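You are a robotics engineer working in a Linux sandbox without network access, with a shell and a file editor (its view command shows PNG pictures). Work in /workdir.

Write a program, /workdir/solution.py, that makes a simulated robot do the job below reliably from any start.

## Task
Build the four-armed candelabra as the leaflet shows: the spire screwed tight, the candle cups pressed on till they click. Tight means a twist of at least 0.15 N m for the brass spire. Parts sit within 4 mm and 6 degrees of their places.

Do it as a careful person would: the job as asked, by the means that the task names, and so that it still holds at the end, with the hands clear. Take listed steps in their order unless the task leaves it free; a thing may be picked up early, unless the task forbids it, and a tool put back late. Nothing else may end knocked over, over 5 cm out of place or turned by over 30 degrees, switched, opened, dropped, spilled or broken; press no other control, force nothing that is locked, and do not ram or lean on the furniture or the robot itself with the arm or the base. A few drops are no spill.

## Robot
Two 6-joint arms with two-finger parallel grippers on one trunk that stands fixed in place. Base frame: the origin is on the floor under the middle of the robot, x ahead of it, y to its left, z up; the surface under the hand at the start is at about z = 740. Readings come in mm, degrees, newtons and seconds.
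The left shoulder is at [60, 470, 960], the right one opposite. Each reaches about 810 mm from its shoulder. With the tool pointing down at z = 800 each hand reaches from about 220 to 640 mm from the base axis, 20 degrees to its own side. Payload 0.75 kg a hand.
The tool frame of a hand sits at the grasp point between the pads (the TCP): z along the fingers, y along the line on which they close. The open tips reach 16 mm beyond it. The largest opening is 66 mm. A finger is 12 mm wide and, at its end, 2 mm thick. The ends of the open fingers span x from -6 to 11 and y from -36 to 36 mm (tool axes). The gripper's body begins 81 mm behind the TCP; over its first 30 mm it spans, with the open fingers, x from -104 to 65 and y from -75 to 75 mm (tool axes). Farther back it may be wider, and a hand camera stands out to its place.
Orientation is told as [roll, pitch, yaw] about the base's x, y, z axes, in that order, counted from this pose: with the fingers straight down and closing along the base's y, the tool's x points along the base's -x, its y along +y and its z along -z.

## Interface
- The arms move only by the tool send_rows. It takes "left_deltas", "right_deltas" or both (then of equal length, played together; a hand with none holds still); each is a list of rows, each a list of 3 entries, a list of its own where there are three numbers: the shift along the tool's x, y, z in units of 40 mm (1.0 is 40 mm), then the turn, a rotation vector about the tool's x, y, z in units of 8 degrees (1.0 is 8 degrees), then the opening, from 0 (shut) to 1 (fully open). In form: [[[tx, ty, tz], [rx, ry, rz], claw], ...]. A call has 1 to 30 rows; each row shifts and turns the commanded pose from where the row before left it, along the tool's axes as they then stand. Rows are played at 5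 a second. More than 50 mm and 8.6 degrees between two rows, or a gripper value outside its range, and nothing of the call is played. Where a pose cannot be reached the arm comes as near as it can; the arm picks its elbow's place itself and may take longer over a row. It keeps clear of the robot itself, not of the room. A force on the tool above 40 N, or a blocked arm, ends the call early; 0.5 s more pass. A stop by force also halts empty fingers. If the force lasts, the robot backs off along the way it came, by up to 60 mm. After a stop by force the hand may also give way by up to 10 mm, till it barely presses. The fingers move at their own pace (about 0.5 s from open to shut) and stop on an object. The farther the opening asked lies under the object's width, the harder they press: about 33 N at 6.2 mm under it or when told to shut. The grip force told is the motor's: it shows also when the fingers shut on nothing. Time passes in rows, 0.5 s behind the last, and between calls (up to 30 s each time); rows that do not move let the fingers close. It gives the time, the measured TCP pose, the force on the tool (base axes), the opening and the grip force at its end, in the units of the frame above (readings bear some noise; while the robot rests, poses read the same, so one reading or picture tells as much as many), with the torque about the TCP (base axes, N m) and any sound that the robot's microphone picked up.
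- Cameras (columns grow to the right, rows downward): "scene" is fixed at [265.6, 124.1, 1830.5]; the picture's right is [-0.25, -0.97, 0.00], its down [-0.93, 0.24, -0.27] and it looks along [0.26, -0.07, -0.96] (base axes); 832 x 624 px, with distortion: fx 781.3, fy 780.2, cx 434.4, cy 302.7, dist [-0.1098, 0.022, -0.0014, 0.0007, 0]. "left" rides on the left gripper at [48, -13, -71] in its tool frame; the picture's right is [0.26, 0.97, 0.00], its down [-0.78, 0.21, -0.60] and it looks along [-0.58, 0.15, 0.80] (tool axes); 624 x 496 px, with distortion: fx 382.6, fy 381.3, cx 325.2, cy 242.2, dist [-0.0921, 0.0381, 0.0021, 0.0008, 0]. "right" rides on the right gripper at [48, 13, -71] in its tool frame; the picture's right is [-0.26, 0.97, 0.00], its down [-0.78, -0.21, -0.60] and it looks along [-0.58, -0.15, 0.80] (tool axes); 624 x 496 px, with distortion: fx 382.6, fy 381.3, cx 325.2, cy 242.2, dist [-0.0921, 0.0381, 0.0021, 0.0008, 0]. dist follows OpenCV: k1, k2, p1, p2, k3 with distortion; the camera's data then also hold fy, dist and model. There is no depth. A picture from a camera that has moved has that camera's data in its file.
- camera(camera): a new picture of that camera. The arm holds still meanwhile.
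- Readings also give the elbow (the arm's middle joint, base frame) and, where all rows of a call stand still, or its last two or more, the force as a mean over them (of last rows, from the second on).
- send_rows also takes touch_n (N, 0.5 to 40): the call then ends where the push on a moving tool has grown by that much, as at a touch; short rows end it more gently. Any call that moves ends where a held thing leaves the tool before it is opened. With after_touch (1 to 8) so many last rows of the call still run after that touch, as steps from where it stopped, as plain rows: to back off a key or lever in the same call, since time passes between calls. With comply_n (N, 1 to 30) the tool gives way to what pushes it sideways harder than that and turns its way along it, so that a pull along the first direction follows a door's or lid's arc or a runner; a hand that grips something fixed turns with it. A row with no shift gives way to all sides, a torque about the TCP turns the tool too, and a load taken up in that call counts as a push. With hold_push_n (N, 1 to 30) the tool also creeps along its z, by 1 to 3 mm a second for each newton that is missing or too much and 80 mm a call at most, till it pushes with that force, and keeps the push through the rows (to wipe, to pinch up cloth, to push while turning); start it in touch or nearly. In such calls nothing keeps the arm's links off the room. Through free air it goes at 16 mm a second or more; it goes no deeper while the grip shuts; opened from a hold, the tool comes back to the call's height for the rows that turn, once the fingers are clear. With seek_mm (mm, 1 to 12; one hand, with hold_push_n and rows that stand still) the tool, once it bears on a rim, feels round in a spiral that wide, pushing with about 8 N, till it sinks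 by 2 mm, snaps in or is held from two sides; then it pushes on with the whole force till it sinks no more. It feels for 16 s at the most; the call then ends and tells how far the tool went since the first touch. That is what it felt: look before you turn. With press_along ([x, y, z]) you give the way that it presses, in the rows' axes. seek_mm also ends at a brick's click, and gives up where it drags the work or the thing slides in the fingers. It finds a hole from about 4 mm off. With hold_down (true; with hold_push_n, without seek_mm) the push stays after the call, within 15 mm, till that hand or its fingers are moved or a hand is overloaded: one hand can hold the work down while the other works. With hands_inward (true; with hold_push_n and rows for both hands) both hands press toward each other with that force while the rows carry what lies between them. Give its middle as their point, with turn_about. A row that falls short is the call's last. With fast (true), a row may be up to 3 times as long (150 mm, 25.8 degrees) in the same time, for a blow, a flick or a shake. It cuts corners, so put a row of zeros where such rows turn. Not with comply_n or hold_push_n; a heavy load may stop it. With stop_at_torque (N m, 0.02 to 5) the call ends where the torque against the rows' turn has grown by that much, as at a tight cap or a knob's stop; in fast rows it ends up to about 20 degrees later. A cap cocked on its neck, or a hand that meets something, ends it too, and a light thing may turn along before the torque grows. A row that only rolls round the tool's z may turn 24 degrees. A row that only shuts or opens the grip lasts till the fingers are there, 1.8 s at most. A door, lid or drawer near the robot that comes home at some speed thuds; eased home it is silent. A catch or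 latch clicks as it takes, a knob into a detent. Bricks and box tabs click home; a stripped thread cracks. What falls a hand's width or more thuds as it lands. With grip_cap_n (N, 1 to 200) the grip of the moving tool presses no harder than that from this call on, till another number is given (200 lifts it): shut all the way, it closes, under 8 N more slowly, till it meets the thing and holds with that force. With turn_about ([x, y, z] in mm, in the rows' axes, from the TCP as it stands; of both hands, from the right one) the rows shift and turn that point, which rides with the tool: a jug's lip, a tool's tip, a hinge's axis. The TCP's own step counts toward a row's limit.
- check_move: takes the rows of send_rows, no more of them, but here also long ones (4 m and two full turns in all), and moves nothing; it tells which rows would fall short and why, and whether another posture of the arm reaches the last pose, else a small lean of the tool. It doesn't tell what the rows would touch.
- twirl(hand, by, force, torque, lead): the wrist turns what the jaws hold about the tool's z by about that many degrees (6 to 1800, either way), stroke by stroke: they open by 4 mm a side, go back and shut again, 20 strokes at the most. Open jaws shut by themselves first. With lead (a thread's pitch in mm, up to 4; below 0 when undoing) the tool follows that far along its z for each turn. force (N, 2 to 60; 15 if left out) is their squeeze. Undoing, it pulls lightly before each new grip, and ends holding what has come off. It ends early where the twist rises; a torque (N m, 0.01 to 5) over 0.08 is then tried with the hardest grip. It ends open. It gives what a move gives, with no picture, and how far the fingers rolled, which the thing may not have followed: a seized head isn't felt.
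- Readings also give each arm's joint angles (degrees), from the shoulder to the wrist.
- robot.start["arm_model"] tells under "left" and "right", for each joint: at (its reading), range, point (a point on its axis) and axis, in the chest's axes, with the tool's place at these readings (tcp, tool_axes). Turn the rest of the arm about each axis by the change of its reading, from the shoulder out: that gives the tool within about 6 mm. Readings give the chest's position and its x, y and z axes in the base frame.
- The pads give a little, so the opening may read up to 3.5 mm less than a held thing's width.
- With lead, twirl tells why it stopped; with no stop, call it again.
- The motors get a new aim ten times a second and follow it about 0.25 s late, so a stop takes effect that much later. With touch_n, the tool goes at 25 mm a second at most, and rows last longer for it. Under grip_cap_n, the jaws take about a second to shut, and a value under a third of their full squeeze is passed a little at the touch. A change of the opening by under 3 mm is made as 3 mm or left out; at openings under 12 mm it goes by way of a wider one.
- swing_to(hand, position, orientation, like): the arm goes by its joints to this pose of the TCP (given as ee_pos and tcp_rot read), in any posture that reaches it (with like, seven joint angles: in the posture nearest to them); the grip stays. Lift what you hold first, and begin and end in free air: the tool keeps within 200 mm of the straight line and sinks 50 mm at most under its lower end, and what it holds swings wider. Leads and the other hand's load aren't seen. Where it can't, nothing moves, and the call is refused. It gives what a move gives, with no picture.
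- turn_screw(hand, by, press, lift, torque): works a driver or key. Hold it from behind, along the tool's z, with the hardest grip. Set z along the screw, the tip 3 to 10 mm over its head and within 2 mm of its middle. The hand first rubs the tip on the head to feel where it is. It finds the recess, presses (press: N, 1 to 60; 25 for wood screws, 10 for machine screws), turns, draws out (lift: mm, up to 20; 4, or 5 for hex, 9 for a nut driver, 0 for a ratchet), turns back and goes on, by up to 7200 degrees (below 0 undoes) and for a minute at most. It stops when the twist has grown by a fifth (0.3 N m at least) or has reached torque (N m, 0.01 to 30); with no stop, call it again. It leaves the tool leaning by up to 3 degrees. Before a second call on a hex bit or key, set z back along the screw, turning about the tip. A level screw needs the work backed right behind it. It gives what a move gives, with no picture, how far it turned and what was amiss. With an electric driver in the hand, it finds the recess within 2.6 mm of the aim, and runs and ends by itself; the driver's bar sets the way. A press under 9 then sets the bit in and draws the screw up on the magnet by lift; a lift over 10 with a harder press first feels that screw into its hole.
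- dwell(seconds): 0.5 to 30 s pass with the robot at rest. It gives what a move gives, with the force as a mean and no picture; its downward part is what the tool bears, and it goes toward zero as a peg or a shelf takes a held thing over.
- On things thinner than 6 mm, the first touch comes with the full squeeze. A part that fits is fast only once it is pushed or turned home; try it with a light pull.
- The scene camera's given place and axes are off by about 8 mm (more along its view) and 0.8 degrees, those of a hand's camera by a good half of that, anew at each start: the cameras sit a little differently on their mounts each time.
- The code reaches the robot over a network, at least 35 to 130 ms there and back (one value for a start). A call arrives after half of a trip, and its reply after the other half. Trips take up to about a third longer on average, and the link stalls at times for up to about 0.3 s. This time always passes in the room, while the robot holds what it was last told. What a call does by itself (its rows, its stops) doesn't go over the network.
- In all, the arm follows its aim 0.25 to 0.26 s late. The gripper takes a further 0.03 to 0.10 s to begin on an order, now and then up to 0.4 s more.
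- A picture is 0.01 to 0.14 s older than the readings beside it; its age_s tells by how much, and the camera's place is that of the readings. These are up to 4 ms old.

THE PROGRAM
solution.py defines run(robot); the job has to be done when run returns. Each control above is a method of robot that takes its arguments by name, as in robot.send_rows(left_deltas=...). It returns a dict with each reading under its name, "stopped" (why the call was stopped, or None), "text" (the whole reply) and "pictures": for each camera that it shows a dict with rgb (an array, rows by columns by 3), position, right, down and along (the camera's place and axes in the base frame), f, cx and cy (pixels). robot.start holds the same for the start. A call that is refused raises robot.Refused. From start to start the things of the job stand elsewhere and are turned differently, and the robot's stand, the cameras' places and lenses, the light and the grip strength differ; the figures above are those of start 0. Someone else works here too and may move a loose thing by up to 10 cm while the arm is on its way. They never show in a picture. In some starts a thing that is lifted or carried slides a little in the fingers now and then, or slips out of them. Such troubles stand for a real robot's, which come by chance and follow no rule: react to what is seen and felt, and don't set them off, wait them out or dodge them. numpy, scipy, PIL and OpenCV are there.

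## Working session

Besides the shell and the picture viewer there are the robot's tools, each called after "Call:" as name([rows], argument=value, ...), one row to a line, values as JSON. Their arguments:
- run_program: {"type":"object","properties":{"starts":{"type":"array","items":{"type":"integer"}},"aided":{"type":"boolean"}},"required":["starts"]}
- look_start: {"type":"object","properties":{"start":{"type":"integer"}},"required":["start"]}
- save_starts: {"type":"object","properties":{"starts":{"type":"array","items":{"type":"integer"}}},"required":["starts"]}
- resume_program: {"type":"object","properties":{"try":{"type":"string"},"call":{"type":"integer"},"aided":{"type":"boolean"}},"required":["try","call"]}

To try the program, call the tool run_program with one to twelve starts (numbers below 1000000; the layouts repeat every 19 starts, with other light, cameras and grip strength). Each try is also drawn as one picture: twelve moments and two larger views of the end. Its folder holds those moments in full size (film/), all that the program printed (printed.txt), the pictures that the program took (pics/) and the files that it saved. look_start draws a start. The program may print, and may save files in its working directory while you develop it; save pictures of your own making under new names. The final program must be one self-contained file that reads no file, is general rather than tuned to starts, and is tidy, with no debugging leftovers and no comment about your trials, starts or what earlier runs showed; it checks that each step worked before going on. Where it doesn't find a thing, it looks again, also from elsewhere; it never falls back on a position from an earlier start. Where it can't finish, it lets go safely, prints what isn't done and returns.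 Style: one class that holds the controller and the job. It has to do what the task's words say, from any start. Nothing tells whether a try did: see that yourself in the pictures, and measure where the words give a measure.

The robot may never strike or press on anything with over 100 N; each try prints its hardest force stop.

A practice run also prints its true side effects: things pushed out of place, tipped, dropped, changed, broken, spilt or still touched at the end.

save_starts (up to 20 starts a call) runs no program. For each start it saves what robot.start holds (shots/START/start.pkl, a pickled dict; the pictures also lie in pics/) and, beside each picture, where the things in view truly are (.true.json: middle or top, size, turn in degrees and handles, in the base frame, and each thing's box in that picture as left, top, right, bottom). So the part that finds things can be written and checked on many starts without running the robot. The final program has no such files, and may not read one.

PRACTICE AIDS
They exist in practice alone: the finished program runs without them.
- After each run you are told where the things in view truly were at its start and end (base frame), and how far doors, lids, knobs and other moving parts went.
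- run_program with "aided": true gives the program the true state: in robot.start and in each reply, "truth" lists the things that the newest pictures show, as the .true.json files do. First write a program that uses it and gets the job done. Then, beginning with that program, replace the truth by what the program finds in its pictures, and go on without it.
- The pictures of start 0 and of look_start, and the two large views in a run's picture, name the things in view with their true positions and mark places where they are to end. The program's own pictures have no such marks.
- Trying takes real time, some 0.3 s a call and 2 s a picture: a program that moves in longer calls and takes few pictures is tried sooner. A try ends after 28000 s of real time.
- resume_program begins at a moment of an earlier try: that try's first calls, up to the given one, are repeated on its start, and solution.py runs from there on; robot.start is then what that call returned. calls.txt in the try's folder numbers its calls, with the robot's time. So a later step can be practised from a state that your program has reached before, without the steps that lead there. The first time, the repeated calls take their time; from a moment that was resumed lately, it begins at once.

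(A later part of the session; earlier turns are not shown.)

```bash
cd /workdir; sed -n 1,400p src/o_job.py
```

```text
    # ------------------------------------------------------------ going and looking

    def moved(self, hand, stopped):
        """Makes sure that a move has ended freely, with the load still in the hand."""
        arm = self.arms[hand]
        if arm.held and self.gap(hand) < 0.6 * arm.width - 2:
            part, arm.held, arm.load = arm.held, None, 0.0
            part.pose = rested(part.kind, self.tool(hand) @ arm.grip, self.tray)
            self.forget(part)
            if self.gap(hand) > 2:
                self.back_off(hand)
            raise RuntimeError(f"the {part.kind} has slipped out")
        if stopped:
            self.doubt = EVERYTHING
            raise RuntimeError(f"the {hand} arm was stopped: {stopped}")

    def forget(self, part, doubt=SOMETHING):
        """Notes that a part has to be looked for, and with it whatever sat on it."""
        part.sure, part.failures, self.doubt = False, part.failures + 1, max(self.doubt, doubt)
        if part is self.pending:
            self.pending, self.built = None, self.built[:-1]
            for rider in self.built[1:]:
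                rider.sure = any(norm(seat[:2, 3] - rider.pose[:2, 3]) < 15 for seat in self.seats(rider.kind))
            self.built = [p for p in self.built if p.sure]

    def lose(self, part, how):
        self.forget(part)
        raise RuntimeError(f"the {part.kind} {how}")

    def go(self, hand, goal):
        """Takes the arm to a posture if there is a free way; tells whether there was."""
        path = self.route(hand, goal) if np.isfinite(goal).all() else None
        if path is not None:
            self.moved(hand, self.sweep(hand, path))
        return path is not None

    def park(self, hand):
        return np.abs(self.joints(hand) - PARK).max() < 0.1 or self.go(hand, PARK)

    def travel(self, hand, tool):
        """Takes the tool to a pose, with the other arm out of the way."""
        self.park(OTHER[hand])
        if not self.go(hand, inverse(hand, tool)):
            raise RuntimeError(f"the {hand} arm has no free way")

    def look(self, hand, points, eyes=(), **wishes):
        """A view of the points from another side than from these eyes; an empty list if none can be had."""
        for q in self.viewpoints(hand, points, eyes, **wishes):
            if self.go(hand, q):
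                return [self.snap(hand)]
        return []

    def eye(self, hand, tool):
        return (tool @ self.mount(hand))[:3, 3]

    def survey(self):
        """Pictures of the whole table from all cameras."""
        views = []
        for hand in HANDS:
            self.park(OTHER[hand])
            for q in SURVEY[spare_room(self.room(), hand, SURVEY, OPEN, COARSE_PROBES) > 14]:
                views += [self.snap(hand)] if self.go(hand, q) else []
            self.park(hand)
        return [self.snap("scene")] + views

    def look_around(self, place):
        """Pictures of a place on the table from all sides that can be reached."""
        views, points = [], place + lattice([-40, 0, 40], [-40, 0, 40], [10])
        for hand in HANDS:
            self.park(OTHER[hand])
            for _ in range(3):
                views += self.look(hand, points, [v.pose[:3, 3] for v in views], ranges=(270, 340), heights=(35, 50, 65, 80))
            self.park(hand)
        return [self.snap("scene")] + views

    # ------------------------------------------------------------ knowing where things are

    def missing(self):
        return {kind: count - sum(p.kind == kind and p.sure for p in self.parts) for kind, count in COUNT.items()}

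    def metal(self, views, low=TABLE_LOW, high=TABLE_HIGH):
        """The volume of metal that the views show, without the leaflet's print."""
        volume = metal_volume(views, low, high)
        cells = np.argwhere(volume)
        x, y, z = carry(invert(self.leaflet), low + cells * CELL).T
        volume[tuple(cells[(x > 0.57 * z - 4) & (np.abs(y) < 230) | (over_floor(self.tray, low + cells * CELL) < -1)].T)] = 0
        return volume

    def search_seats(self, views):
        """Looks whether a lost part of the kind that is due has ended on its seat, or hangs askew on the seat's mouth."""
        for part in [p for p in self.parts if not p.sure and p.hand and p.kind in SEATS and p.kind == self.due()]:
            slide, cover, ways = SEATS[part.kind][2], cover_of(self.standing()), turn(2, np.arange(6) * np.pi / 3)
            guesses = [*shift(0, 0, np.arange(PROUD.get(part.kind, 0), slide, 8)),
                       *shift(0, 0, slide - 3) @ ways @ turn(0, rad(32)) @ invert(ways)]
            for seat in [] if self.pending else self.open_seats(part.kind):
                seen = max((judge(part.kind, seat @ guess, views, cover, self.tray, (5, 3, 2)) for guess in guesses),
                           key=lambda p: p.merit)
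                if seen.merit > SEAT_MERIT + 0.02 * part.failures and norm(seen.pose[:2, 3] - seat[:2, 3]) < 7:
                    part.pose, part.sure = seen.pose, True
                    self.await_check(part, invert(self.built[0].pose) @ nearest_like(part.kind, seat, seen.pose))
                    break

    def search(self, views, least=LEAST_MERIT, low=TABLE_LOW, high=TABLE_HIGH):
        """Looks for the parts whose places are not known. Returns the place of most of the metal that is left over."""
        self.search_seats(views)
        volume, known = self.metal(views, low, high), self.standing()
        for found in find_parts(views, self.missing(), volume, low, known, self.tray, least):
            missed = [p for p in self.parts if p.kind == found.kind and not p.sure]
            if missed:
                part = min(missed, key=lambda p: norm(p.pose[:3, 3] - found.pose[:3, 3]))
                part.pose, part.sure = found.pose, True
            else:
                self.parts.append(SimpleNamespace(kind=found.kind, pose=found.pose, sure=True, failures=0, hand=None,
                                                  fast=found.kind not in PROUD))
        rest = ndimage.uniform_filter(np.abs(volume).sum(2), 15)
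        return np.r_[low[:2] + CELL * np.array(np.unravel_index(rest.argmax(), rest.shape)), TABLE]

    def search_near(self, place, least):
        reach = np.array([140, 140, 200])
        self.search(self.look_around(place), least, np.maximum(TABLE_LOW, place - reach), np.minimum(TABLE_HIGH, place + reach))

    def search_all(self, views):
        """Searches the whole table, and looks more closely wherever metal is left over while a part is missing."""
        for least in (0.7, 0.62, LEAST_MERIT):
            place = self.search(views, least)
            if not any(self.missing().values()):
                break
            views += self.look_around(place)
        else:
            self.search(views)

    def place_tray(self, views):
        self.tray = find_tray(views)
        self.furniture, self.rack.pose = furniture(self.tray, self.leaflet), self.tray @ RACK_PLACE

    def take_stock(self):
        """Finds lost parts near where they were; failing that, checks everything against new views of the table."""
        for part in [p for p in self.parts if not p.sure] * (self.doubt == SOMETHING):
            seats = self.open_seats(part.kind) if part.kind in SEATS else []
            mouths = [s[:3, 3] + SEATS[part.kind][2] * UP for s in seats if norm(s[:2, 3] - part.pose[:2, 3]) < 40]
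            for place in [np.r_[part.pose[:2, 3], TABLE]] + mouths:
                if not part.sure:
                    self.search_near(place, 0.75)
        if self.doubt == EVERYTHING or not all(p.sure for p in self.parts):
            views = self.survey()
            self.place_tray(views)
            if self.built:
                self.find_work(views)
            for part in self.loose():
                seen = judge(part.kind, part.pose, views, cover_of(self.standing(part)), self.tray, (5, 3, 2))
                part.pose, part.sure = seen.pose, seen.merit > 0.7
            self.search_all(views)
        self.parts, self.doubt = [p for p in self.parts if p.sure], NOTHING

    def refit(self, part, views):
        """Fits a loose part to new views; returns by how many mm it was off. It counts as lost if they don't show it."""
        cover, before = cover_of(self.standing(part)), part.pose
        fits = [judge(part.kind, before, views, cover, self.tray, spans, 220) for spans in ((3, 2, 1.5), (9, 7, 5, 3, 2, 1.5))]
        best = max(fits, key=lambda p: p.merit)
        best = max([best] + [judge(part.kind, pose, views, cover, self.tray, (3, 2, 1.5), 220) for pose in look_alikes(best)[1:]],
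                   key=lambda p: p.merit * (1.03 if p is best else 1))
        if min(best.merit, judge(part.kind, best.pose, views[-1:], cover, self.tray, (1.5,), 400).merit) < LEAST_MERIT / 2:
            self.lose(part, "is not where it was")
        part.pose = nearest_like(part.kind, best.pose, before)
        return norm(carry(part.pose, SHAPES[part.kind].inner) - carry(before, SHAPES[part.kind].inner)).max()

    def follow_work(self, views, parts, others=()):
        """Fits upright parts that hang together to new views; returns the views as the fit has placed their cameras."""
        shape, pose = joint_shape(parts), facing(self.tray[:3, 2], parts[0].pose[:3, 0], parts[0].pose[:3, 3])
        guesses = [(0, 0.02, (3, 2, 2), 1.1), (0, 0.02, (9, 6, 3, 2), 1.0)]
        guesses += [(yaw, 0.1, (6, 4, 3, 2), 0.92) for yaw in rad([-20, -10, 10]) if any(p.kind == "hub" for p in parts)]
        fits = [(fit([belief(shape, pose @ turn(2, yaw), (4, 4, 1.5, 0.004, 0.004, spin), pose), *map(copy, others)], views, spans,
                     cover_of([]), [0.2] + [1.5] * (len(views) - 1), 400), credit) for yaw, spin, spans, credit in guesses]
        work, _ = max(fits, key=lambda pair: pair[0].support * pair[1])
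        if work.support < LEAST_SUPPORT:
            self.doubt = EVERYTHING
            raise RuntimeError(f"the {parts[0].kind} is not where it was")
        move_together(parts, work.pose)
        return work.views

    def find_work(self, views):
        """Finds the candelabra in views of the whole table, wherever it has been moved."""
        foot, shape = self.built[0].pose, joint_shape(self.built)
        places = [p[:2, 3] - foot[:2, 3] for p in propose("foot", self.metal(views), TABLE_LOW, 1)]
        guesses = [foot] + [shift(*place, 0) @ foot @ turn(2, yaw) for place in places for yaw in rad(np.arange(0, 360, 15))]
        fits = [fit([belief(shape, pose, (6, 6, 1.5, 0.004, 0.004, 0.1), pose)], best_views(views, shape, pose, 6), (10, 6, 3, 2),
                    cover_of([])) for pose in guesses]
        move_together(self.built, max(fits, key=lambda b: b.support * (1.25 if b is fits[0] else 1)).pose)

    def held_belief(self, hand, slip=np.zeros(6)):
        """Where the held part is; it can slide along the pads and turn, most easily about the line on which they close."""
        arm, pads = self.arms[hand], shift(PAD_MIDDLE, 0, 8)
        pivot = self.tool(hand) @ pads
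        return belief(SHAPES[arm.held.kind], pivot @ nudged(np.eye(4), slip) @ invert(pads) @ arm.grip, GRIP_SPREAD, pivot)

    def regard(self, hand, views):
        """Finds how the held part sits in the fingers, where it may have slid or swung; returns by how many mm."""
        arm, cover, before = self.arms[hand], cover_of(self.standing()), self.arms[hand].grip
        slips = [np.zeros(6), *self.chance.normal(size=(20, 6)) * GRIP_SPREAD * ([2.5, 1, 2.5, 1, 3.5, 1] if arm.firm else [3, 3, 3, 7, 4, 7])]
        fits = [fit([self.held_belief(hand, slip)], views, (7, 5, 3, 2, 1.5), cover, [0.2] + [1.5] * (len(views) - 1)) for slip in slips]
        best = max(fits, key=lambda b: b.support * min(1, b.count / (fits[0].count + 1)) * (1.25 if b is fits[0] else 1))
        arm.held.pose = best.pose
        arm.grip, points = invert(self.tool(hand)) @ best.pose, best.shape.inner
        return norm(carry(nearest_like(arm.held.kind, arm.grip, before), points) - carry(before, points)).max()

    def inspect(self, hand):
        """Looks how the held part sits, from the side too if it seems to have moved far; returns by how many mm."""
        arm, views = self.arms[hand], [self.snap(hand)]
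        before, slip = arm.grip, self.regard(hand, views)
        if slip > 6:
            views += self.look(OTHER[hand], carry(arm.held.pose, SHAPES[arm.held.kind].inner), [views[0].pose[:3, 3]])
            arm.grip = before
            slip = self.regard(hand, views)
            self.park(OTHER[hand])
        return slip

    def check_slip(self, hand, slip):
        if slip > 6:
            raise RuntimeError(f"the {self.arms[hand].held.kind} has shifted in the fingers")

    # ------------------------------------------------------------ taking and setting down

    def grip(self, hand, opening):
        arm = self.arms[hand]
        arm.opening = opening
        return self.play(hand, self.rows_to(hand, [arm.command] * 4))

    def take(self, part, move, plan):
        """Looks at a part, planning anew if it lies otherwise than thought, and grips it. Returns the hand."""
        views, shape = [], SHAPES[part.kind]
        for _ in range(4):
            hand, hover = move.hand, part.pose @ move.grasp @ shift(0, 0, -HOVER)
            self.park(OTHER[hand])
            views = views or self.look(hand, carry(part.pose, shape.inner), [self.eye(hand, hover)])
            self.travel(hand, hover)
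            views.append(self.snap(hand))
            if self.refit(part, views) < 2.5:
                break
            move = plan()
            if not move:
                raise RuntimeError(f"the {part.kind} cannot be taken as it lies")
        else:
            self.lose(part, "does not lie still")
        self.close_on(part, move)
        return hand

    def close_on(self, part, move):
        """Moves in on a part from just before it, and grips it as planned."""
        hand, arm, tool = move.hand, self.arms[move.hand], part.pose @ move.grasp
        arm.grip, arm.firm, arm.opening, arm.release = invert(move.grasp), move.firm, move.opening, move.opening
        self.moved(hand, self.glide(hand, tool @ shift(0, 0, -24)))
        self.settle(hand, tool @ shift(0, 0, -24), 1.5, 1)
        self.moved(hand, self.glide(hand, tool, 6, free=False))
        self.grip(hand, 0)
        if not (0.7 if arm.firm else 0.5) * move.width - 1 < self.gap(hand) < move.width + 3.5:
            self.grip(hand, arm.release)
            self.glide(hand, tool @ shift(0, 0, -HOVER))
            self.lose(part, "was missed by the fingers")
        arm.held, arm.load, arm.width, part.hand = part, MASS[part.kind], min(move.width, self.gap(hand) + 3), hand

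    def lift(self, hand):
        self.moved(hand, self.glide(hand, shift(0, 0, LIFT) @ self.tool(hand), 7, free=False))
        self.inspect(hand)

    def back_off(self, hand):
        """Opens the fingers and draws them back."""
        tool = self.tool(hand)
        self.relax(hand)
        self.grip(hand, self.arms[hand].release)
        self.moved(hand, self.glide(hand, tool @ shift(0, 0, -HOVER), 7, free=False))

    def let_go(self, hand):
        arm = self.arms[hand]
        arm.held.pose, arm.held, arm.load = self.tool(hand) @ arm.grip, None, 0.0
        self.back_off(hand)

    def set_down(self, hand, pose):
        """Sets the held part down in this pose, on the table or in the rack."""
        arm = self.arms[hand]
        part = arm.held
        if part.kind == "arm" and pose[2, 2] > 0.99 and norm(pose[:2, 3] - self.rack.pose[:2, 3]) < 80:
            pose = self.put_on(hand, pose, TENON, [self.rack]) @ turn(1, DROOP)
        else:
            self.travel(hand, shift(0, 0, LIFT - 10) @ pose @ invert(arm.grip))
            self.check_slip(hand, self.inspect(hand))
            tool = nearest_like(part.kind, pose, part.pose) @ invert(arm.grip)
            self.moved(hand, self.glide(hand, shift(0, 0, 8) @ tool, 8))
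            self.moved(hand, self.glide(hand, shift(0, 0, -2.5) @ tool, 3, free=False))
            pose = rested(part.kind, self.tool(hand) @ arm.grip, self.tray)
        self.let_go(hand)
        part.pose = pose

    def put_aside(self, hand):
        part = self.arms[hand].held
        move = self.plan_aside(part)
        if not move:
            raise RuntimeError(f"the {part.kind} cannot be set down")
        self.set_down(hand, move.end)
        if not move.steady:
            self.forget(part)

    def shove(self, part, hand, tool, slide):
        """Comes down behind a part and pushes it along the table, till the stroke ends or the part jams."""
        self.moved(hand, self.glide(hand, shift(0, 0, 28) @ tool))
        self.settle(hand, shift(0, 0, 28) @ tool, 1.5, 1)
        self.forget(part, EVERYTHING)
        for share in np.linspace(0, 1, int(norm(slide) / 25) + 2):
            goal = shift(*share * slide) @ tool
            self.moved(hand, self.glide(hand, goal, 6, free=False))
            if norm(self.tool(hand)[:3, 3] - goal[:3, 3]) > 10:
                break
        part.pose = shift(*share * slide) @ part.pose
        self.moved(hand, self.glide(hand, shift(0, 0, HOVER) @ self.tool(hand), 7, free=False))

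    def push_nearer(self, part):
        """Pushes a part toward a shoulder with the fingertips; tells whether there was a way to."""
        stroke = self.plan_push(part)
        if stroke:
            hand, tool, slide = stroke
            self.travel(hand, shift(0, 0, HOVER) @ tool)
            self.grip(hand, PUSHING_GAP)
            self.shove(part, hand, tool, slide)
        return bool(stroke)

    def rake_nearer(self, part):
        """Sweeps a part beyond the fingers' reach toward a shoulder with a scroll arm; tells whether there was a way to."""
        move = self.plan_rake(part, [p for p in self.loose("arm") if p is not part and not self.covered(p)])
        if not move:
            return False
        rake = move.rake
        hand = self.take(rake, move, lambda: self.plan_rake(part, [rake]))
        self.lift(hand)
        move = self.plan_rake(part, [rake])
        if not move:
            raise RuntimeError(f"the scroll arm, as it is held, does not reach behind the {part.kind}")
        self.travel(hand, shift(0, 0, HOVER) @ move.end @ move.grasp)
        self.check_slip(hand, self.inspect(hand))
        self.shove(part, hand, move.end @ invert(self.arms[hand].grip), move.slide)
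        return True

    # ------------------------------------------------------------ putting a part on its seat

    def sight(self, hand, seat, slide, hosts):
        """Measures the held part and the mouth of its seat (a pose on the first host) with both hands' cameras.

        Returns the goal: the seat as it lies to the hand."""
        arm, views = self.arms[hand], [self.snap(hand), self.snap(OTHER[hand])]
        self.check_slip(hand, self.regard(hand, views))
        held = self.held_belief(hand)
        self.follow_work(views, hosts, [held])
        frame, cover = hosts[0].pose, cover_of(self.standing())
        mouth = seat @ shift(0, 0, 0 if arm.held.kind == "arm" else slide)
        shape = solid([cropped(moved(SHAPES[p.kind], invert(frame) @ p.pose), mouth[:3, 3], MOUTH_RANGE) for p in hosts],
                      rod=hosts[0].kind == "foot")
        near = belief(shape, frame, (2, 2, 1.5, 0.015, 0.015, 0.015), frame @ mouth)
        fit([near, held], views, (5, 3, 2, 1.5, 1), cover[norm(cover - near.pivot[:3, 3]) > MOUTH_RANGE + 6], [0.2, 1.5], 300)
        arm.grip = invert(self.tool(hand)) @ held.pose
        if SEATS[arm.held.kind][0] == "arm" and near.support < 1.25 * LEAST_SUPPORT and near.count > 40:
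            self.doubt_scroll_arm(near.pivot[:3, 3])
        return near.pose @ seat if SHAPES[arm.held.kind].folds else nearest_like(arm.held.kind, near.pose @ seat, held.pose)

    def doubt_scroll_arm(self, pin):
        """Has the scroll arm whose pin should be at this place checked again, as if it had just been put on."""
        part = min((p for p in self.built if p.kind == "arm"), key=lambda p: norm((p.pose @ shift(PIN, 0, 0))[:3, 3] - pin))
        self.built = [p for p in self.built if p is not part]
        self.await_check(part, part.seat)
        raise RuntimeError("the pin of a scroll arm is not seen")

    def height_over(self, hand, goal):
        """Where the held part's leading end is, in the axes of its goal."""
        arm = self.arms[hand]
        end = shift(0, 0, -TENON * (arm.held.kind == "arm"))
        return (invert(goal @ end) @ self.tool(hand) @ arm.grip @ end)[:3, 3]

    def watch(self, hand, goal, slide, eyes):
        """Brings the other hand's camera to where it sees the seat's mouth, from another side than these eyes."""
        arm, helper = self.arms[hand], OTHER[hand]
        way = goal @ shift(0, 0, np.linspace(0, slide, 4)) @ invert(arm.grip)
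        blocks = [b for tool in [*way, way[0] @ shift(0, 0, -HOVER)] for b in arm_blocks(hand, inverse(hand, tool), OPEN)[:7]]
        mouth = carry(goal, lattice([-5, 5], [-5, 5], np.array([-3, 4, 11]) + (0 if arm.held.kind == "arm" else slide)))
        places = self.viewpoints(helper, mouth, eyes + [self.eye(hand, self.tool(hand))] * 2, heights=(8, 20, 35),
                                 avoid=[block_obstacle(*b) for b in blocks if np.isfinite(b[1]).all()])
        any(self.go(helper, q) for q in places)
        eyes.append(self.eye(helper, self.tool(helper)))

    def cross_sight(self, hand, seat, slide, hosts, eyes):
        """Sights the seat from a second side too, as one eye misjudges distance. Returns the seat, mended for that eye."""
        goal = self.sight(hand, seat, slide, hosts)
        self.watch(hand, goal, slide, eyes)
        first = goal[:3, :3] @ self.height_over(hand, goal)
        goal = self.sight(hand, seat, slide, hosts)
        rays, second = unit(np.array(eyes[-2:]) - goal[:3, 3]), goal[:3, :3] @ self.height_over(hand, goal)
        depths = np.linalg.solve(rays @ rays.T + 0.04 * np.eye(2), rays @ (first - second))
        return invert(hosts[0].pose) @ shift(*-depths[1] * rays[1]) @ hosts[0].pose @ seat

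    def enter(self, hand, seat, slide, hosts):
        """Pecks lightly at the seat's mouth with the held part, straight or, after a miss, circling.

        Returns the goal, and whether the part is seen to be in."""
        arm = self.arms[hand]
```

```bash
cd /workdir; sed -n 400,770p src/o_job.py
```

```text
        arm = self.arms[hand]
        for peck in range(3):
            for _ in range(3):
                goal = self.sight(hand, seat, slide, hosts)
                near = norm(self.height_over(hand, goal) - [0, 0, slide + 4.5]) < 3
                self.settle(hand, goal @ shift(0, 0, slide + 4.5) @ invert(arm.grip))
                self.moved(hand, None)
                if near:
                    break
            tool = goal @ shift(0, 0, slide - PECK) @ invert(arm.grip)
            pace, sway = (0.4, 2.0) if peck or arm.held.failures % 2 else (3.0, 0.0)
            self.moved(hand, self.glide(hand, tool, pace, free=False, sway=sway))
            goal = self.sight(hand, seat, slide, hosts)
            x, y, z = self.height_over(hand, goal)
            if z < slide - min(PECK, slide - PROUD.get(arm.held.kind, 0)) / 2 and np.hypot(x, y) < 3.5:
                return goal, True
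            self.withdraw(hand, goal, slide + 5)
        return goal, False

    def withdraw(self, hand, goal, height):
        """Draws the held part up along its seat's axis, to this height at least."""
        rise = max(height - self.height_over(hand, goal)[2], 4)
        self.moved(hand, self.glide(hand, shift(*rise * goal[:3, 2]) @ self.tool(hand), 6, free=False))

    def slide_on(self, hand, goal, slide):
        """Lowers the held part along its seat's axis, feeling about where it catches."""
        arm, caught = self.arms[hand], 0
        proud = PROUD.get(arm.held.kind, 0)
        while caught < 9:
            height = self.height_over(hand, goal)[2]
            aim = max(height - (5 if caught else 9 if height > slide - 22 else 36), proud - 3)
            angle, reach = 2.4 * caught, np.interp(caught, [1, 2, 8], [0, 1, 2.2])
            twist = rad(dict(hub=1.8, arm=0.7).get(arm.held.kind, 0) * caught) * (-1) ** caught
            target = goal @ shift(reach * np.cos(angle), reach * np.sin(angle), aim) @ turn(2, twist)
            self.moved(hand, self.glide(hand, target @ invert(arm.grip), 3 if height - aim < 10 else 6, free=False))
            reached = self.height_over(hand, goal)[2]
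            if reached < proud + max(2.5, slide / 10) and aim < proud + 1:
                break
            caught = caught + 1 if reached > aim + 2.5 else 0

    def press(self, hand, goal):
        """Presses the held cup down, harder and harder, till it clicks or gives way."""
        arm = self.arms[hand]
        for force in range(7, 22, 3):
            tool = goal @ shift(0, 0, PROUD["cup"] - 3) @ invert(arm.grip)
            stopped, (x, y, z) = self.push(hand, tool, -force * goal[:3, 2]), self.height_over(hand, goal)
            if stopped or arm.held.fast or np.hypot(x, y) > 6 or z < -9:
                break
        self.relax(hand)
        self.moved(hand, None)

    def is_on(self, hand, goal, slide):
        """Whether the held part is so far down its seat that it stays there when it is let go."""
        part = self.arms[hand].held
        if part.kind == "cup" and part.fast:
            return True
        self.regard(hand, [self.snap(hand), self.snap(OTHER[hand])])
        x, y, z = self.height_over(hand, goal)
        return np.hypot(x, y) < 8 and z < max(0.4 * slide, min(slide - 1, 15))

    def drive_home(self, hand, goal, slide):
        """Takes the held part down its seat, and a cup on till it clicks."""
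        self.slide_on(hand, goal, slide)
        if not self.arms[hand].held.fast and self.arms[hand].held.kind == "cup":
            self.press(hand, goal)

    def put_on(self, hand, goal, slide, hosts):
        """Slides the held part onto its seat, while the other hand watches from the side. Returns where it went."""
        arm, seat, eyes = self.arms[hand], invert(hosts[0].pose) @ goal, []
        part = arm.held
        self.travel(hand, goal @ shift(0, 0, slide + 12) @ invert(arm.grip))
        try:
            for attempt in range(2):
                self.watch(hand, goal, slide, eyes)
                tricky = attempt or part.failures or part.kind == "arm"
                aim = self.cross_sight(hand, seat, slide, hosts, eyes) if tricky else seat
                goal, entered = self.enter(hand, aim, slide, hosts)
                if entered:
                    self.drive_home(hand, goal, slide)
                    if self.is_on(hand, goal, slide):
                        return goal
                self.withdraw(hand, goal, slide + 12)
        except RuntimeError:
            if arm.held and self.is_on(hand, goal, slide):
                return goal
            if arm.held:
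                part.failures += 1
                self.withdraw(hand, goal, slide + 16)
            raise
        part.failures, arm.firm = part.failures + 1, False
        raise RuntimeError(f"the {part.kind} does not go on")

    def twist(self, hand):
        """The torque that is read against a clockwise roll of the tool, friction included."""
        return -np.dot(self.reply[hand + "_ft_torque"], self.tool(hand)[:3, 2])

    def screw(self, hand, goal):
        """Turns the spire, which the hand holds on the rod's tip, stroke by stroke till it is tight.

        Long strokes run it down till the twist rises. Short ones then tighten it as far as the pads hold."""
        arm, friction, snug, firm = self.arms[hand], [], False, 0
        height, spire = np.clip(self.height_over(hand, goal)[2], 0, THREAD), arm.held
        spire.pose, arm.held, arm.load = goal @ shift(0, 0, height), None, 0.0
        try:
            self.park(OTHER[hand])
            for stroke in range(24):
                start, twists = SIDE[hand] * arm.q[5], []
                for step in range(1, 5) if snug else ():
                    self.roll(hand, start + rad(3.5) * step)
                    twists.append(self.twist(hand) - np.mean(friction))
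                snug = np.mean(twists[1:]) > TIGHT / 2 if snug else bool(self.roll(hand, STROKE, 11, stop_at_torque=0.12))
                firm += bool(twists) and np.sort(twists)[-2] > TIGHT + 0.02
                height = max(0, height - (SIDE[hand] * arm.q[5] - start) / (2 * np.pi) * PITCH)
                self.relax(hand)
                self.grip(hand, SPIRE_OPENING)
                if firm == 3:
                    break
                self.moved(hand, self.roll(hand, rad(7) * (stroke % 3) - STROKE))
                friction.append(-self.twist(hand))
                self.anchor(hand)
                spire.pose = self.seats("spire")[0] @ shift(0, 0, height)
                self.follow_work([self.snap(hand)], self.built)
                tool = nearest_like("spire", spire.pose @ shift(0, 0, 19.5 - height) @ turn(0, np.pi), self.tool(hand))
                self.settle(hand, tool @ shift(-2 * snug, 0, 0), 0.7)
                self.relax(hand)
                self.grip(hand, 0)
                if self.gap(hand) < 14:
                    break
        finally:
            spire.fast = firm > 0
            self.grip(hand, SPIRE_OPENING)
            self.glide(hand, self.tool(hand) @ shift(0, 0, -HOVER - 12), 7, free=False)

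    def await_check(self, part, seat):
        """Counts a part as built in at this pose on the foot, till a look tells whether it is home."""
        self.pending, part.seat, part.tries = part, seat, 0
        self.built.append(part)

    def release(self, hand, goal):
        return self.screw(hand, goal) if self.arms[hand].held.kind == "spire" else self.let_go(hand)

    def install(self, hand, goal, slide):
        seat = invert(self.built[0].pose) @ goal
        goal = self.put_on(hand, goal, slide, self.built)
        self.await_check(self.arms[hand].held, seat)
        self.release(hand, goal)

    def measure_seat(self, part, views):
        """Fits the part that was put on last. Returns how far over its seat it is, which is infinite if it isn't there."""
        shape, hosts, spread = SHAPES[part.kind], self.built[:-1], (1.5, 1.5, 4, 0.04, 0.04, 0.04)
        views = self.follow_work(views, hosts, [belief(shape, part.pose, spread)])
        home = hosts[0].pose @ part.seat
        guesses = [part.pose, home, facing(home[:3, 2], part.pose[:3, 0], home[:3, 3])]
        seen = max((fit([belief(shape, pose, spread)], views, (6, 4, 3, 2), cover_of(hosts), budget=300) for pose in guesses),
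                   key=lambda b: b.support)
        there = seen.support > LEAST_SUPPORT and filled(shape, seen.pose, seen.views, cover_of(hosts), PAINT[part.kind]) > 0.5
        part.pose = seen.pose
        return abs((invert(home) @ seen.pose)[2, 3]) if there else np.inf

    def rework(self, part, goal):
        """Takes hold of a part on its seat again, by the grasp that is best there, and drives it home."""
        move = self.plan_move(part, goal[None], 10, regrasp=False)
        if move:
            self.travel(move.hand, part.pose @ move.grasp @ shift(0, 0, -HOVER))
            self.close_on(part, move)
            try:
                self.drive_home(move.hand, nearest_like(part.kind, goal, part.pose), SEATS[part.kind][2])
            finally:
                if self.arms[move.hand].held:
                    self.release(move.hand, goal)

    def secure(self, part):
        """Sees whether the part that was put on last is home and fast. If not, takes hold of it again to make it so."""
        hand, points = part.hand, carry(part.pose, SHAPES[part.kind].inner)
        away = norm(points - self.tool(hand)[:3, 3]).min() > 2 * HOVER
        views = (away and self.look(hand, points) or [self.snap(hand)]) + [self.snap(OTHER[hand])]
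        off, allowed = self.measure_seat(part, views), 4.0 if part.kind == "spire" else 2.5
        if off > allowed:
            views += self.look(OTHER[hand], points, [v.pose[:3, 3] for v in views], heights=(8, 20, 35))
            off = self.measure_seat(part, views)
        clicked, goal = part.kind == "cup" and part.fast, self.built[0].pose @ part.seat
        if off == np.inf and not clicked:
            self.lose(part, "has not stayed on its seat")
        part.fast |= part.kind == "cup" and part.tries > 0 and off < allowed
        if not (clicked or part.fast and off < allowed or part.tries == 3):
            part.tries += 1
            return self.rework(part, goal)
        self.faults += [f"the {part.kind} sits {off:.0f} mm off its seat"] * int(off > 4 and not clicked)
        seat = nearest_like(part.kind, min(self.seats(part.kind), key=lambda s: norm(s[:3, 3] - goal[:3, 3])), part.pose)
        spin = step_between(seat, part.pose)[3:] * dict(arm=[1, 1, 1], hub=[0, 0, 1]).get(part.kind, 0)
        part.pose, self.pending = nudged(seat, np.r_[0, 0, 0, spin]), None

    # ------------------------------------------------------------ the steps

    def loose(self, *kinds):
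        """The parts, of these kinds or of any, that are yet to be built in and whose places are known."""
        return [p for p in self.standing(self.rack, *self.built) if p.sure and p.kind in (kinds or COUNT)]

    def seats(self, kind):
        host, seats, _ = SEATS[kind]
        return [p.pose @ seat for p in self.built if p.kind == host for seat in seats]

    def open_seats(self, kind):
        """The seats that wait for a part of this kind, the farthest from the side where such parts lie first."""
        seats = [s for s in self.seats(kind) if all(p.kind != kind or norm(p.pose[:2, 3] - s[:2, 3]) > 15 for p in self.built)]
        return sorted(seats, key=lambda seat: -remoteness(kind, seat))

    def covered(self, part):
        """Whether another part lies on this one."""
        others = [shape_obstacle(SHAPES[p.kind], p.pose) for p in self.loose() if p is not part]
        rising = carry(shift(0, 0, np.arange(8, LIFT, 3)) @ part.pose, SHAPES[part.kind].cloud[:, :3])
        return np.sum(distances(others, rising).min(0) < 1) > 12

    def dislodge(self, part):
        """Takes up a part by whatever grasp there is, or brings it into better reach; tells whether there was a way to."""
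        def plan():
            ways = [rough for rough in (False, True) if self.plan_take(part, self.room(part), rough)]
            return next(filter(None, (self.plan_aside(part, rough) for rough in ways)), None)

        move, far, awkward = plan(), is_far(part), not self.plan_take(part, self.furniture)
        if awkward and (not move or far and part.failures % 3 < 2) and self.push_nearer(part):
            return True
        if awkward and far and (not move or part.failures > 2) and self.rake_nearer(part):
            return True
        part.failures += 1
        if move:
            self.lift(self.take(part, move, plan))
        return bool(move)

    def free_up(self, parts):
        """Dislodges one of these parts, or else a neighbour."""
        def apart(a, b):
            return distance_to_shape(SHAPES[a.kind], a.pose, carry(b.pose, SHAPES[b.kind].cloud[:, :3])).min()

        near = [p for p in self.loose(*SEATS) if any(p is not q and apart(p, q) < FAR for q in parts)]
        movable = [p for p in parts if p.kind != "foot"] + near
        if not any(self.dislodge(p) for p in sorted(movable, key=lambda p: 2 * self.covered(p) + p.failures // 3)):
            self.doubt, self.patience = EVERYTHING, self.patience - PATIENCE // 4
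            raise RuntimeError(f"no {parts[0].kind} can be taken")

    def clear_site(self):
        """Takes up a part that lies by the foot, before more is built over it; tells whether it did."""
        def apart(part):
            return norm(carry(part.pose, SHAPES[part.kind].inner)[:, :2] - self.built[0].pose[:2, 3]).min()

        return any(self.dislodge(p) for p in self.loose() if p.failures < 6 and apart(p) < UNDER_ARMS)

    def gather(self):
        """Brings a cup or pan that no grasp reaches nearer, while there is still a scroll arm to rake with; tells whether it did."""
        stranded = [p for p in self.loose("pan", "cup") if self.due() == "arm" and is_far(p) and p.failures < 3
                    and not any(self.plan_take(p, self.furniture, rough) for rough in (False, True))]
        return any(self.push_nearer(part) or self.rake_nearer(part) for part in stranded)

    def stand_foot(self):
        """Clears a way for the foot, which is too heavy to lift, and slides it to the site."""
        foot = self.loose("foot")[0]
        way, blockers = np.linspace(foot.pose[:2, 3], self.site[:2, 3], 12), []
        for part in self.loose(*SEATS):
            apart = norm(carry(part.pose, SHAPES[part.kind].cloud[:, :3])[:, None, :2] - way).min(0)
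            blockers += [part] * int(part.failures < 3 and (apart[-1] < 105 or apart.min() < min(68, apart[0] - 3)))
        move = None if blockers else self.plan_drag(foot, self.site)
        if not move:
            return self.free_up(blockers or [foot])
        hand = self.take(foot, move, lambda: self.plan_drag(foot, self.site))
        arm = self.arms[hand]
        goal = nearest_like("foot", self.site, foot.pose) @ invert(arm.grip)
        try:
            self.moved(hand, self.glide(hand, goal, 6, free=False))
            behind = step_between(self.tool(hand), goal) * [1, 1, 0, 0, 0, 0]
            self.moved(hand, self.glide(hand, nudged(goal, np.clip(behind, -30, 30)), 6, free=False))
        finally:
            if arm.held:
                self.let_go(hand)
        views = [self.snap(hand)]
        views += self.look(OTHER[hand], carry(foot.pose, SHAPES["foot"].inner), [views[0].pose[:3, 3]], ranges=(250, 300))
        seen = fit([belief(SHAPES["foot"], foot.pose, (8, 8, 5, 0.1, 0.1, 0.02), foot.pose)], views, (14, 9, 5, 3, 2),
                   cover_of(self.standing(foot)), [0.2] + [1.5] * (len(views) - 1), 400)
        if seen.support < LEAST_SUPPORT:
            self.lose(foot, "is not where it was left")
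        foot.pose, foot.failures = seen.pose, foot.failures + 1
        off = step_between(nearest_like("foot", self.site, foot.pose), foot.pose)
        if norm(off[3:5]) < rad(3) and (norm(off[:2]) < 18 and abs(off[5]) < rad(15) or foot.failures > 3):
            foot.pose = facing(self.site[:3, 2], foot.pose[:3, 0], foot.pose[:3, 3])
            self.built.append(foot)

    def fetch(self, kind, rise):
        """Takes up a part of this kind for the next seat: one that is easy to bring there, and harder to bring elsewhere."""
        parts, seats = [p for p in self.loose(kind) if not self.covered(p)], self.open_seats(kind)
        for least, seat in product((-12, -26), seats):
            best, move, part = -np.inf, None, None
            for regrasp in (False, True):
                for candidate in parts:
                    bonus = remoteness(kind, candidate.pose) / 70
                    better = self.plan_move(candidate, seat[None], rise, max(best - bonus, least), regrasp)
                    best, move, part = (better.score + bonus, better, candidate) if better else (best, move, part)
            if move:
                return self.lift(self.take(part, move, lambda: self.plan_move(part, seat[None], rise)))
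        return self.free_up(self.loose(kind))

    def deliver(self, hand, slide):
        """Brings the held part to a seat, or to a place where it can be taken better."""
        part = self.arms[hand].held
        for seat in self.open_seats(part.kind):
            move = self.plan_move(part, seat[None], slide + 12)
            if move:
                return self.set_down(hand, move.end) if move.goal is None else self.install(hand, move.end, slide)
        return self.put_aside(hand)

    def advance(self):
        """Does the next thing that brings the job nearer to its end."""
        hand, kind = next((hand for hand in HANDS if self.arms[hand].held), None), self.due()
        if self.site is None:
            self.get_ready()
        elif hand and (self.doubt or self.arms[hand].held.kind != kind):
            self.put_aside(hand)
        elif hand:
            self.deliver(hand, SEATS[kind][2])
        elif self.doubt:
            self.take_stock()
        elif self.pending:
            self.secure(self.pending)
        elif not self.loose(kind):
            self.doubt, self.patience = EVERYTHING, self.patience - PATIENCE // 3
        elif kind == "foot":
            self.stand_foot()
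        elif not (self.clear_site() or self.gather()):
            self.fetch(kind, SEATS[kind][2] + 12)

    def get_ready(self):
        """Calibrates the robot and finds the tray, the leaflet and the parts."""
        for hand in HANDS:
            self.moved(hand, self.sweep(hand, [PARK]))
        views = self.survey()
        self.leaflet, self.rack = find_leaflet(self.calibrate(views)), SimpleNamespace(kind="rack", sure=True)
        self.place_tray(views)
        place = (self.tray @ shift(-TRAY_HALF[0] - 88, 10 - self.tray[1, 3], 0))[:3, 3]
        self.parts, self.site = [self.rack], facing(self.tray[:3, 2], np.array([1.0, 0, 0]), place)
        self.search_all(views)

    def to_do(self):
        """How many parts of each kind are yet to be built in, in the leaflet's order."""
        left = {kind: count - sum(p.kind == kind and p is not self.pending for p in self.built) for kind, count in COUNT.items()}
        return {kind: count for kind, count in left.items() if count}

    def due(self):
        return next(iter(self.to_do()), None)

    def attempt(self, step, *arguments):
        """Runs one step, and tells what went wrong in it."""
        try:
            step(*arguments)
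        except Exception as trouble:
            print(f"Setback: {trouble}")

    def build(self):
        """Does the whole job, and tells what is left undone if it cannot."""
        while self.due() and self.patience > 0:
            before = self.to_do()
            self.attempt(self.advance)
            self.patience = self.patience - 1 if self.to_do() == before else PATIENCE
        for hand in HANDS:
            for _ in range(3):
                self.attempt(self.put_aside if self.arms[hand].held else self.park, hand)
        self.faults += [f"{count} x {kind} not built in" for kind, count in self.to_do().items()]
        self.faults += [f"the {p.kind} is not fast" for p in self.built if not p.fast]
        print("Not done: " + "; ".join(self.faults) if self.faults else "The candelabra is built.")
```

```bash
cd /workdir; cat dev/harness.py; cat dev/full.py; cat dev/mk.sh; cat dev/sum.sh; cat dev/z12.py; cat dev/z13.py
```

```text
Trouble=RuntimeError
import pickle, time, os, traceback, glob
np.set_printoptions(precision=1, suppress=True, linewidth=200)
cv2.setNumThreads(1)
LOG=open('log.txt','a',buffering=1)
def log(*a): print(*a,file=LOG)
FITS=[]
_fit=fit
def fit(beliefs,*a,**k):
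    before=[b.pose for b in beliefs]; r=_fit(beliefs,*a,**k); FITS.append((beliefs,before)); del FITS[:-12]; return r
def _overlay(v,items,centre,radius,size=330):
    c,d=project(v,centre[None]); r=min(radius*v.lens[0,0]/max(d[0],30),330); s=size/2/r; M=np.array([[s,0,size/2-s*c[0,0]],[0,s,size/2-s*c[0,1]]])
    im=cv2.warpAffine(np.ascontiguousarray(v.rgb[...,::-1]),M,(size,size),flags=cv2.INTER_CUBIC)
    for (sh,T),col in zip(items,((0,0,255),(255,255,0),(0,255,0))):
        P,A,O=outline(sh,carry(invert(T),v.pose[None,:3,3])[0],int(150*max(1,sh.reach/radius)**1.5)); P=carry(T,P)
        if len(P):
            for p in project(v,P[in_sight(v,P)])[0]@M[:,:2].T+M[:,2]: cv2.circle(im,(int(p[0]*16),int(p[1]*16)),14,col,-1,cv2.LINE_AA,4)
    return im
def sd(a,b): d=step_between(a,b); return f'{d[:3]}{np.degrees(d[3:])}'
def tilt(T): return round(float(np.degrees(np.arccos(-T[2,2]))))
class Dev(CandelabraBuilder):
    def __init__(self, robot):
        for h in HANDS: robot.start['pictures'].setdefault(h,dict(along=[0,0,1.],right=[1.,0,0],position=[0,0,0]))
        self.all_views=[]; self.calls=[]; self.t0=time.time(); self.ncall=0; self.nfig=0; super().__init__(robot); os.makedirs('fig',exist_ok=True)
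    def say(self,*a): log(f'[{self.ncall}]',*a)
    def fig(self,label,views,items,centre,radius):
        if not views: return
        im=np.hstack([_overlay(v,items,centre,radius) for v in views[-3:]]); self.nfig+=1
        cv2.putText(im,f'{self.ncall} {label}',(4,16),0,.55,(255,255,255),2); cv2.imwrite(f'fig/{self.ncall:04d}_{self.nfig:03d}_{label}.jpg',im)
    def call(self, control, **a):
        self.ncall+=1; r=super().call(control, **a)
        self.calls.append((self.ncall,control,{k:v for k,v in a.items() if 'deltas' not in k},{k:v for k,v in r.items() if k not in('pictures','truth')},{h:(x.q,x.command) for h,x in self.arms.items()}))
        if r['stopped']: self.say('   STOP',control,r['stopped'])
        for k in r:
            if 'sound' in k or 'hear' in k: self.say('   SOUND',r[k])
        return r
    def snap(self, camera):
        self.ncall+=1; v=super().snap(camera); v.ncall=self.ncall; w=copy(v); w.rgb=w.blocks=None; w.maps=[]; self.all_views.append(w); return v
    def calibrate(self,views):
        r=super().calibrate(views); self.say('calib',len(r)); return r
    def refit(self,part,views):
        before=part.pose; merits=[]; global judge; j=judge
        def spy(*a,**k): r=j(*a,**k); merits.append(round(float(r.merit),2)); return r
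        judge=spy
        try: return super().refit(part,views)
        finally:
            judge=j; sh=SHAPES[part.kind]; self.say('  refit',part.kind,merits,sd(before@shift(*sh.middle),part.pose@shift(*sh.middle)),f'low {over_floor(self.tray,carry(part.pose,sh.cloud[:,:3])).min():.1f}')
            self.keep(part.kind,part.pose,views,'refit'); self.fig('refit_'+part.kind,views,[(sh,part.pose)],carry(part.pose,sh.middle[None])[0],sh.reach*1.3)
    def take(self,part,move,plan):
        self.say('take',part.kind,part.pose[:3,3].round(),move.hand,'tilt',tilt(part.pose@move.grasp),'at',move.grasp[:3,3].round(),f'w {move.width:.1f} score {move.score:.1f}','seat' if getattr(move,'goal',0) is not None else 'rest',f't={time.time()-self.t0:.0f}')
        h=super().take(part,move,plan); self.say(f'  gripped {self.gap(h):.1f}'); return h
    def regard(self,h,views):
        a=self.arms[h]; g=a.grip; global fit; f=fit; sup=[]
        def spy(*x,**k): r=f(*x,**k); sup.append(r); return r
        fit=spy
        try: r=super().regard(h,views)
        finally: fit=f
        b=[s for s in sup if s.pose is a.held.pose][0]; P=shift(PAD_MIDDLE,0,8)
        self.say(f'  held {a.held.kind} gap {self.gap(h):.1f} moved {r:.1f} sup {sup[0].support:.2f}/{sup[0].count} max {max(s.support for s in sup):.2f}','' if b is sup[0] else f'SWITCH {b.support:.2f}/{b.count}',sd(P,a.grip@invert(g)@P))
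        if len(views)==1 or r>4: self.fig('held_'+a.held.kind,b.views,[(b.shape,b.pose)],carry(b.pose,b.shape.middle[None])[0],b.shape.reach*1.3)
        return r
    def push(self,h,tool,F):
        r=super().push(h,tool,F); self.say(f'   push {norm(F):.0f}',(self.tool(h)-tool)[:3,3],self.reply.get(h+'_mean force'),self.gap(h)); return r
    def anchor(self,h):
        q,n=self.arms[h].q,self.ncall; super().anchor(h)
        if n!=self.ncall:
            d=step_between(forward(h,q),forward(h,self.arms[h].q))
            if norm(d[:3])>4: self.say('   anchor',h,d[:3],np.degrees(self.arms[h].q-q))
    def shove(self,part,h,tool,slide):
        self.say('SHOVE',part.kind,part.pose[:3,3].round(),h,slide,tilt(tool)); return super().shove(part,h,tool,slide)
    def enter(self,h,goal,slide,hosts):
        g,ok=super().enter(h,goal,slide,hosts); self.say('  ENTERED' if ok else '  NOT ENTERED'); return g,ok
    def cross_sight(self,h,seat,slide,hosts,eyes):
        r=super().cross_sight(h,seat,slide,hosts,eyes); c=(hosts[0].pose@seat)[:3,3]; a,b=unit(np.array(eyes[-2:])-c)
        self.say('  CROSS',(invert(seat)@r)[:3,3],f'angle {np.degrees(np.arccos(np.clip(a@b,-1,1))):.0f} dist',norm(np.array(eyes[-2:])-c)); return r
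    def withdraw(self,h,goal,height):
        self.say('  WITHDRAW',height); return super().withdraw(h,goal,height)
    def is_on(self,h,goal,slide):
        r=super().is_on(h,goal,slide); self.say('  HOME' if r else '  NOT HOME',self.height_over(h,goal)); return r
    def close_on(self,part,move):
        if part is self.pending: self.say('RETAKE',part.kind,move.hand,tilt(part.pose@move.grasp),move.grasp[:3,3].round())
        return super().close_on(part,move)
    def take_stock(self):
        self.say('STOCK',self.doubt); return super().take_stock()
    def search_seats(self,views):
        p=self.pending; super().search_seats(views)
        if self.pending is not p: self.say('FOUND ON SEAT',self.pending.kind,sd(self.built[0].pose@self.pending.seat,self.pending.pose))
    def search(self,views,*a):
        before=[(p,p.sure) for p in self.parts]; t=time.process_time(); r=super().search(views,*a)
        new=[p for p in self.parts if p.sure and not any(p is q and s for q,s in before)]
        self.say('search',len(views),a[:1],f'{time.process_time()-t:.0f}s',*[f'{p.kind}{p.pose[:3,3].round().astype(int)}' for p in new],'missing',{k:c for k,c in self.missing().items() if c})
        if len(new)<6:
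            for p in new: sh=SHAPES[p.kind]; self.fig('found_'+p.kind,best_views(views,sh,p.pose,3),[(sh,p.pose)],carry(p.pose,sh.middle[None])[0],sh.reach*1.6)
        return r
    def attempt(self,step,*a):
        try: step(*a)
        except Exception as t:
            self.troubles+=1; self.say('TROUBLE',t,'|',' '.join(f.name for f in traceback.extract_tb(t.__traceback__)[1:]))
            if type(t) is not Trouble: log(traceback.format_exc())
        if self.site is not None: self.save()
        if self.stop_when(self): raise SystemExit
    troubles=0
    stop_when=staticmethod(lambda b:False)
    def stand_foot(self):
        try: super().stand_foot()
        finally:
            f=[p for p in self.parts if p.kind=='foot'][0]; self.say('foot',sd(nearest_like('foot',self.site,f.pose),f.pose),len(self.built),*[f'sup {x[0][0].support:.2f} {sd(np.eye(4),x[0][0].motion)}' for x in FITS[-1:]])
    def let_go(self,h):
        self.say(f'  let go gap {self.gap(h):.1f}'); super().let_go(h)
    def follow_work(self,views,parts,others=()):
        n=5 if any(p.kind=='hub' for p in parts) else 2; start=parts[0].pose
        try: return super().follow_work(views,parts,others)
        finally:
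            fs=[f[0][0] for f in FITS[-n:]]; i=int(np.argmax([f.support*c for f,c in zip(fs,(1.1,1,.92,.92,.92))])); b=self.work=fs[i]
            self.say('  work sup',*[f'{f.support:.2f}' for f in fs],f'n {b.count}',['','PUSHED','TURNED','TURNED','TURNED'][i],sd(start,b.pose),'slack',*[(a.pose-v.pose)[:3,3] for a,v in zip(b.views[1:],views[1:])])
    def sight(self,hand,goal,slide,hosts):
        g=super().sight(hand,goal,slide,hosts); s,h=FITS[-1][0]; a=self.arms[hand]
        self.say(f'  sight seat {s.support:.2f}/{s.count}',sd(np.eye(4),s.motion),f'held {h.support:.2f}/{h.count}',sd(np.eye(4),h.motion),'at',self.height_over(hand,g)-[0,0,slide])
        self.keep(a.held.kind,h.pose,s.views,'sight'); self.fig('sight_'+a.held.kind,s.views,[(s.shape,s.pose),(h.shape,h.pose)],s.pivot[:3,3]+[0,0,6],40); return g
    def slide_on(self,hand,goal,slide):
        self.trace=(hand,goal); self.steps=[self.height_over(hand,goal)]
        try: return super().slide_on(hand,goal,slide)
        finally: self.trace=None; self.say('  slide',slide,*self.steps)
    trace=None
    def glide(self,hand,*a,**k):
        r=super().glide(hand,*a,**k)
        if self.trace and self.arms[hand].held: self.steps.append(self.height_over(*self.trace))
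        return r
    def measure_seat(self,part,views):
        r=super().measure_seat(part,views); w=self.work; s=max([f[0][0] for f in FITS[-3:]],key=lambda b:b.support); self.say('  SEATED',part.kind,f'{r:.1f} sup {s.support:.2f}/{s.count} fill {filled(s.shape,s.pose,s.views,cover_of(self.built[:-1]),PAINT[part.kind]):.2f}',sd(nearest_like(part.kind,self.built[0].pose@part.seat,part.pose),part.pose))
        self.keep(part.kind,s.pose,s.views,'seated'); self.fig('seated_'+part.kind,s.views,[(w.shape,w.pose),(s.shape,s.pose)],carry(s.pose,s.shape.middle[None])[0],max(45,s.shape.reach*1.3)); return r
    def set_down(self,hand,pose):
        self.say('  set down',pose[:3,3].round(),'tool',tilt(pose@invert(self.arms[hand].grip)),'lean',180-tilt(pose)); return super().set_down(hand,pose)
    KEEP=('arms','scene_errors','casts','sample_views','tray','leaflet','rack','site','parts','built','ncall','doubt','pending','patience','faults')
    def save(self):
        small={}
        for c,v in self.sample_views.items(): w=small[c]=copy(v); w.maps=[]; w.blocks=None; w.rgb=np.broadcast_to(np.uint8(0),v.rgb.shape).copy()[:,:,:0]
        pickle.dump({k:getattr(self,k) for k in self.KEEP}|dict(sample_views=small),open(f'state_{self.ncall}.pkl','wb'))
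    def restore(self,run,call):
        self.__dict__.update(pickle.load(open(glob.glob(f'/workdir/runs/{run}*/state_{call}.pkl')[0],'rb'))); self.furniture=furniture(self.tray,self.leaflet)
        for a in self.arms.values(): a.load=getattr(a,'load',0.0)
        for p in self.parts: p.pose=facing(p.pose[:3,2],p.pose[:3,0],p.pose[:3,3])
        self.call('dwell',seconds=.5)
    def twist(self,h):
        r=super().twist(h); self.twists.append(round(float(r),2)); return r
    def screw(self,h,goal):
        self.twists=[]
        try: return super().screw(h,goal)
        finally: self.say('  twists',*self.twists)
    def note(self,*a): self.say('   ',*[np.round(x,2) if isinstance(x,(list,float)) else [l for l in x.split('\n') if not l.startswith(('left_','right_','chest','time','right joints','left joints'))] if isinstance(x,str) else x for x in a])
    sets=None
    def keep(self,kind,pose,views,tag):
        if self.sets is not None:
            vs=[copy(v) for v in views]
            for v in vs: v.maps=[]
            self.sets.append((kind,pose,vs,tag,self.ncall,[(p.kind,p.pose) for p in self.standing()]))
    def truth(self,name):
        t=self.robot.camera(camera='scene').get('truth') or []; self.ncall+=1
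        return [(np.round(x['centre'],1).tolist(),x.get('yaw'),x.get('tilt')) for x in t if name in x['name']]
    def dump(self, name='log.pkl'):
        if self.sets: pickle.dump(self.sets,open('sets.pkl','wb'))
        pickle.dump(dict(views=self.all_views,calls=self.calls,arms=self.arms,scene=self.scene_errors,casts=self.casts),open(name,'wb'))

def drive(robot,prepare=None,stop=None,sets=False):
    b=Dev(robot)
    if sets: b.sets=[]
    if stop: b.stop_when=stop
    try:
        if prepare: prepare(b)
        b.build()
    except SystemExit: pass
    except Exception: log(traceback.format_exc())
    finally: b.say(f'END built {len(b.built)} faults {b.faults} t={time.time()-b.t0:.0f} cpu={time.process_time():.0f}'); b.dump()
def run(robot): drive(robot,stop=lambda b:b.troubles>=14 or b.reply['time_s']>3800)
#!/bin/bash
cd /workdir; cat src/[a-y]_*.py > dev/core.py
if [ -n "$1" ]; then (echo 'import os; os.environ["OPENBLAS_NUM_THREADS"]="1"'; cat dev/core.py dev/harness.py "$@") > solution.py; else cat dev/core.py src/z_run.py > solution.py; fi
python3 -m py_compile solution.py
#!/bin/bash
for p in "$@"; do for d in /workdir/runs/$p*; do echo "== $(basename $d)"; grep -E "TROUBLE|Traceback|Error|END|STOP|SOUND (thud|crack)|search|SWITCH" $d/log.txt | cut -c1-${W:-190} | head -${N:-30}; done; done
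from sim import *
kind,lean=sys.argv[1],float(sys.argv[2])
for xy in ((330,200),(300,-160),(470,0),(480,-130),(560,100),(380,-400),(250,300)):
    b=state('039_start109',750); b.__class__=Sim; b.log=[]
    p=min(b.loose('pan'),key=lambda p:p.pose[2,3]); p.kind=kind; p.failures=1
    b.parts=[q for q in b.parts if q is p or any(q is r for r in b.built) or q.kind=='rack']
    p.pose=rested(kind,shift(*xy,750)@turn(0,rad(lean)),b.tray)
    t=time.time()
    if kind=='cup':
        for s in b.seats('pan'): q=SimpleNamespace(kind='pan',pose=s,sure=True,fast=True); b.parts.append(q); b.built.append(q)
    for k in range(6):
        n=len(b.built); b.attempt(b.advance)
        if not p.sure: b.say('lean',180-tilt(p.pose)); break
        if len(b.built)>n: break
    print(xy,f'{time.time()-t:.0f}s',' '.join(b.log),flush=True)
from sim import *
for xy in ((330,200),(300,-160),(480,-130),(380,-400))[int(sys.argv[1])::2]:
    b=state('039_start109',750)
    p=min(b.loose('pan'),key=lambda p:p.pose[2,3]); p.failures=0
    b.parts=[q for q in b.parts if q is p or any(q is r for r in b.built) or q.kind=='rack']
    p.pose=rested('pan',shift(*xy,750)@turn(0,np.pi),b.tray)
    for rough in (False,True):
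      for up in (0,10,20):
        r=[]
        for lean in (60,70,80,90,100):
            m=b.plan_move(p,shift(0,0,up)@b.rests(p,[lean,-lean],180),None,regrasp=False,rough=rough)
            r.append(m and f'{m.score:.1f}/{tilt(p.pose@m.grasp)}/{tilt(m.end@m.grasp)}')
        print(xy,rough,up,r,flush=True)
```

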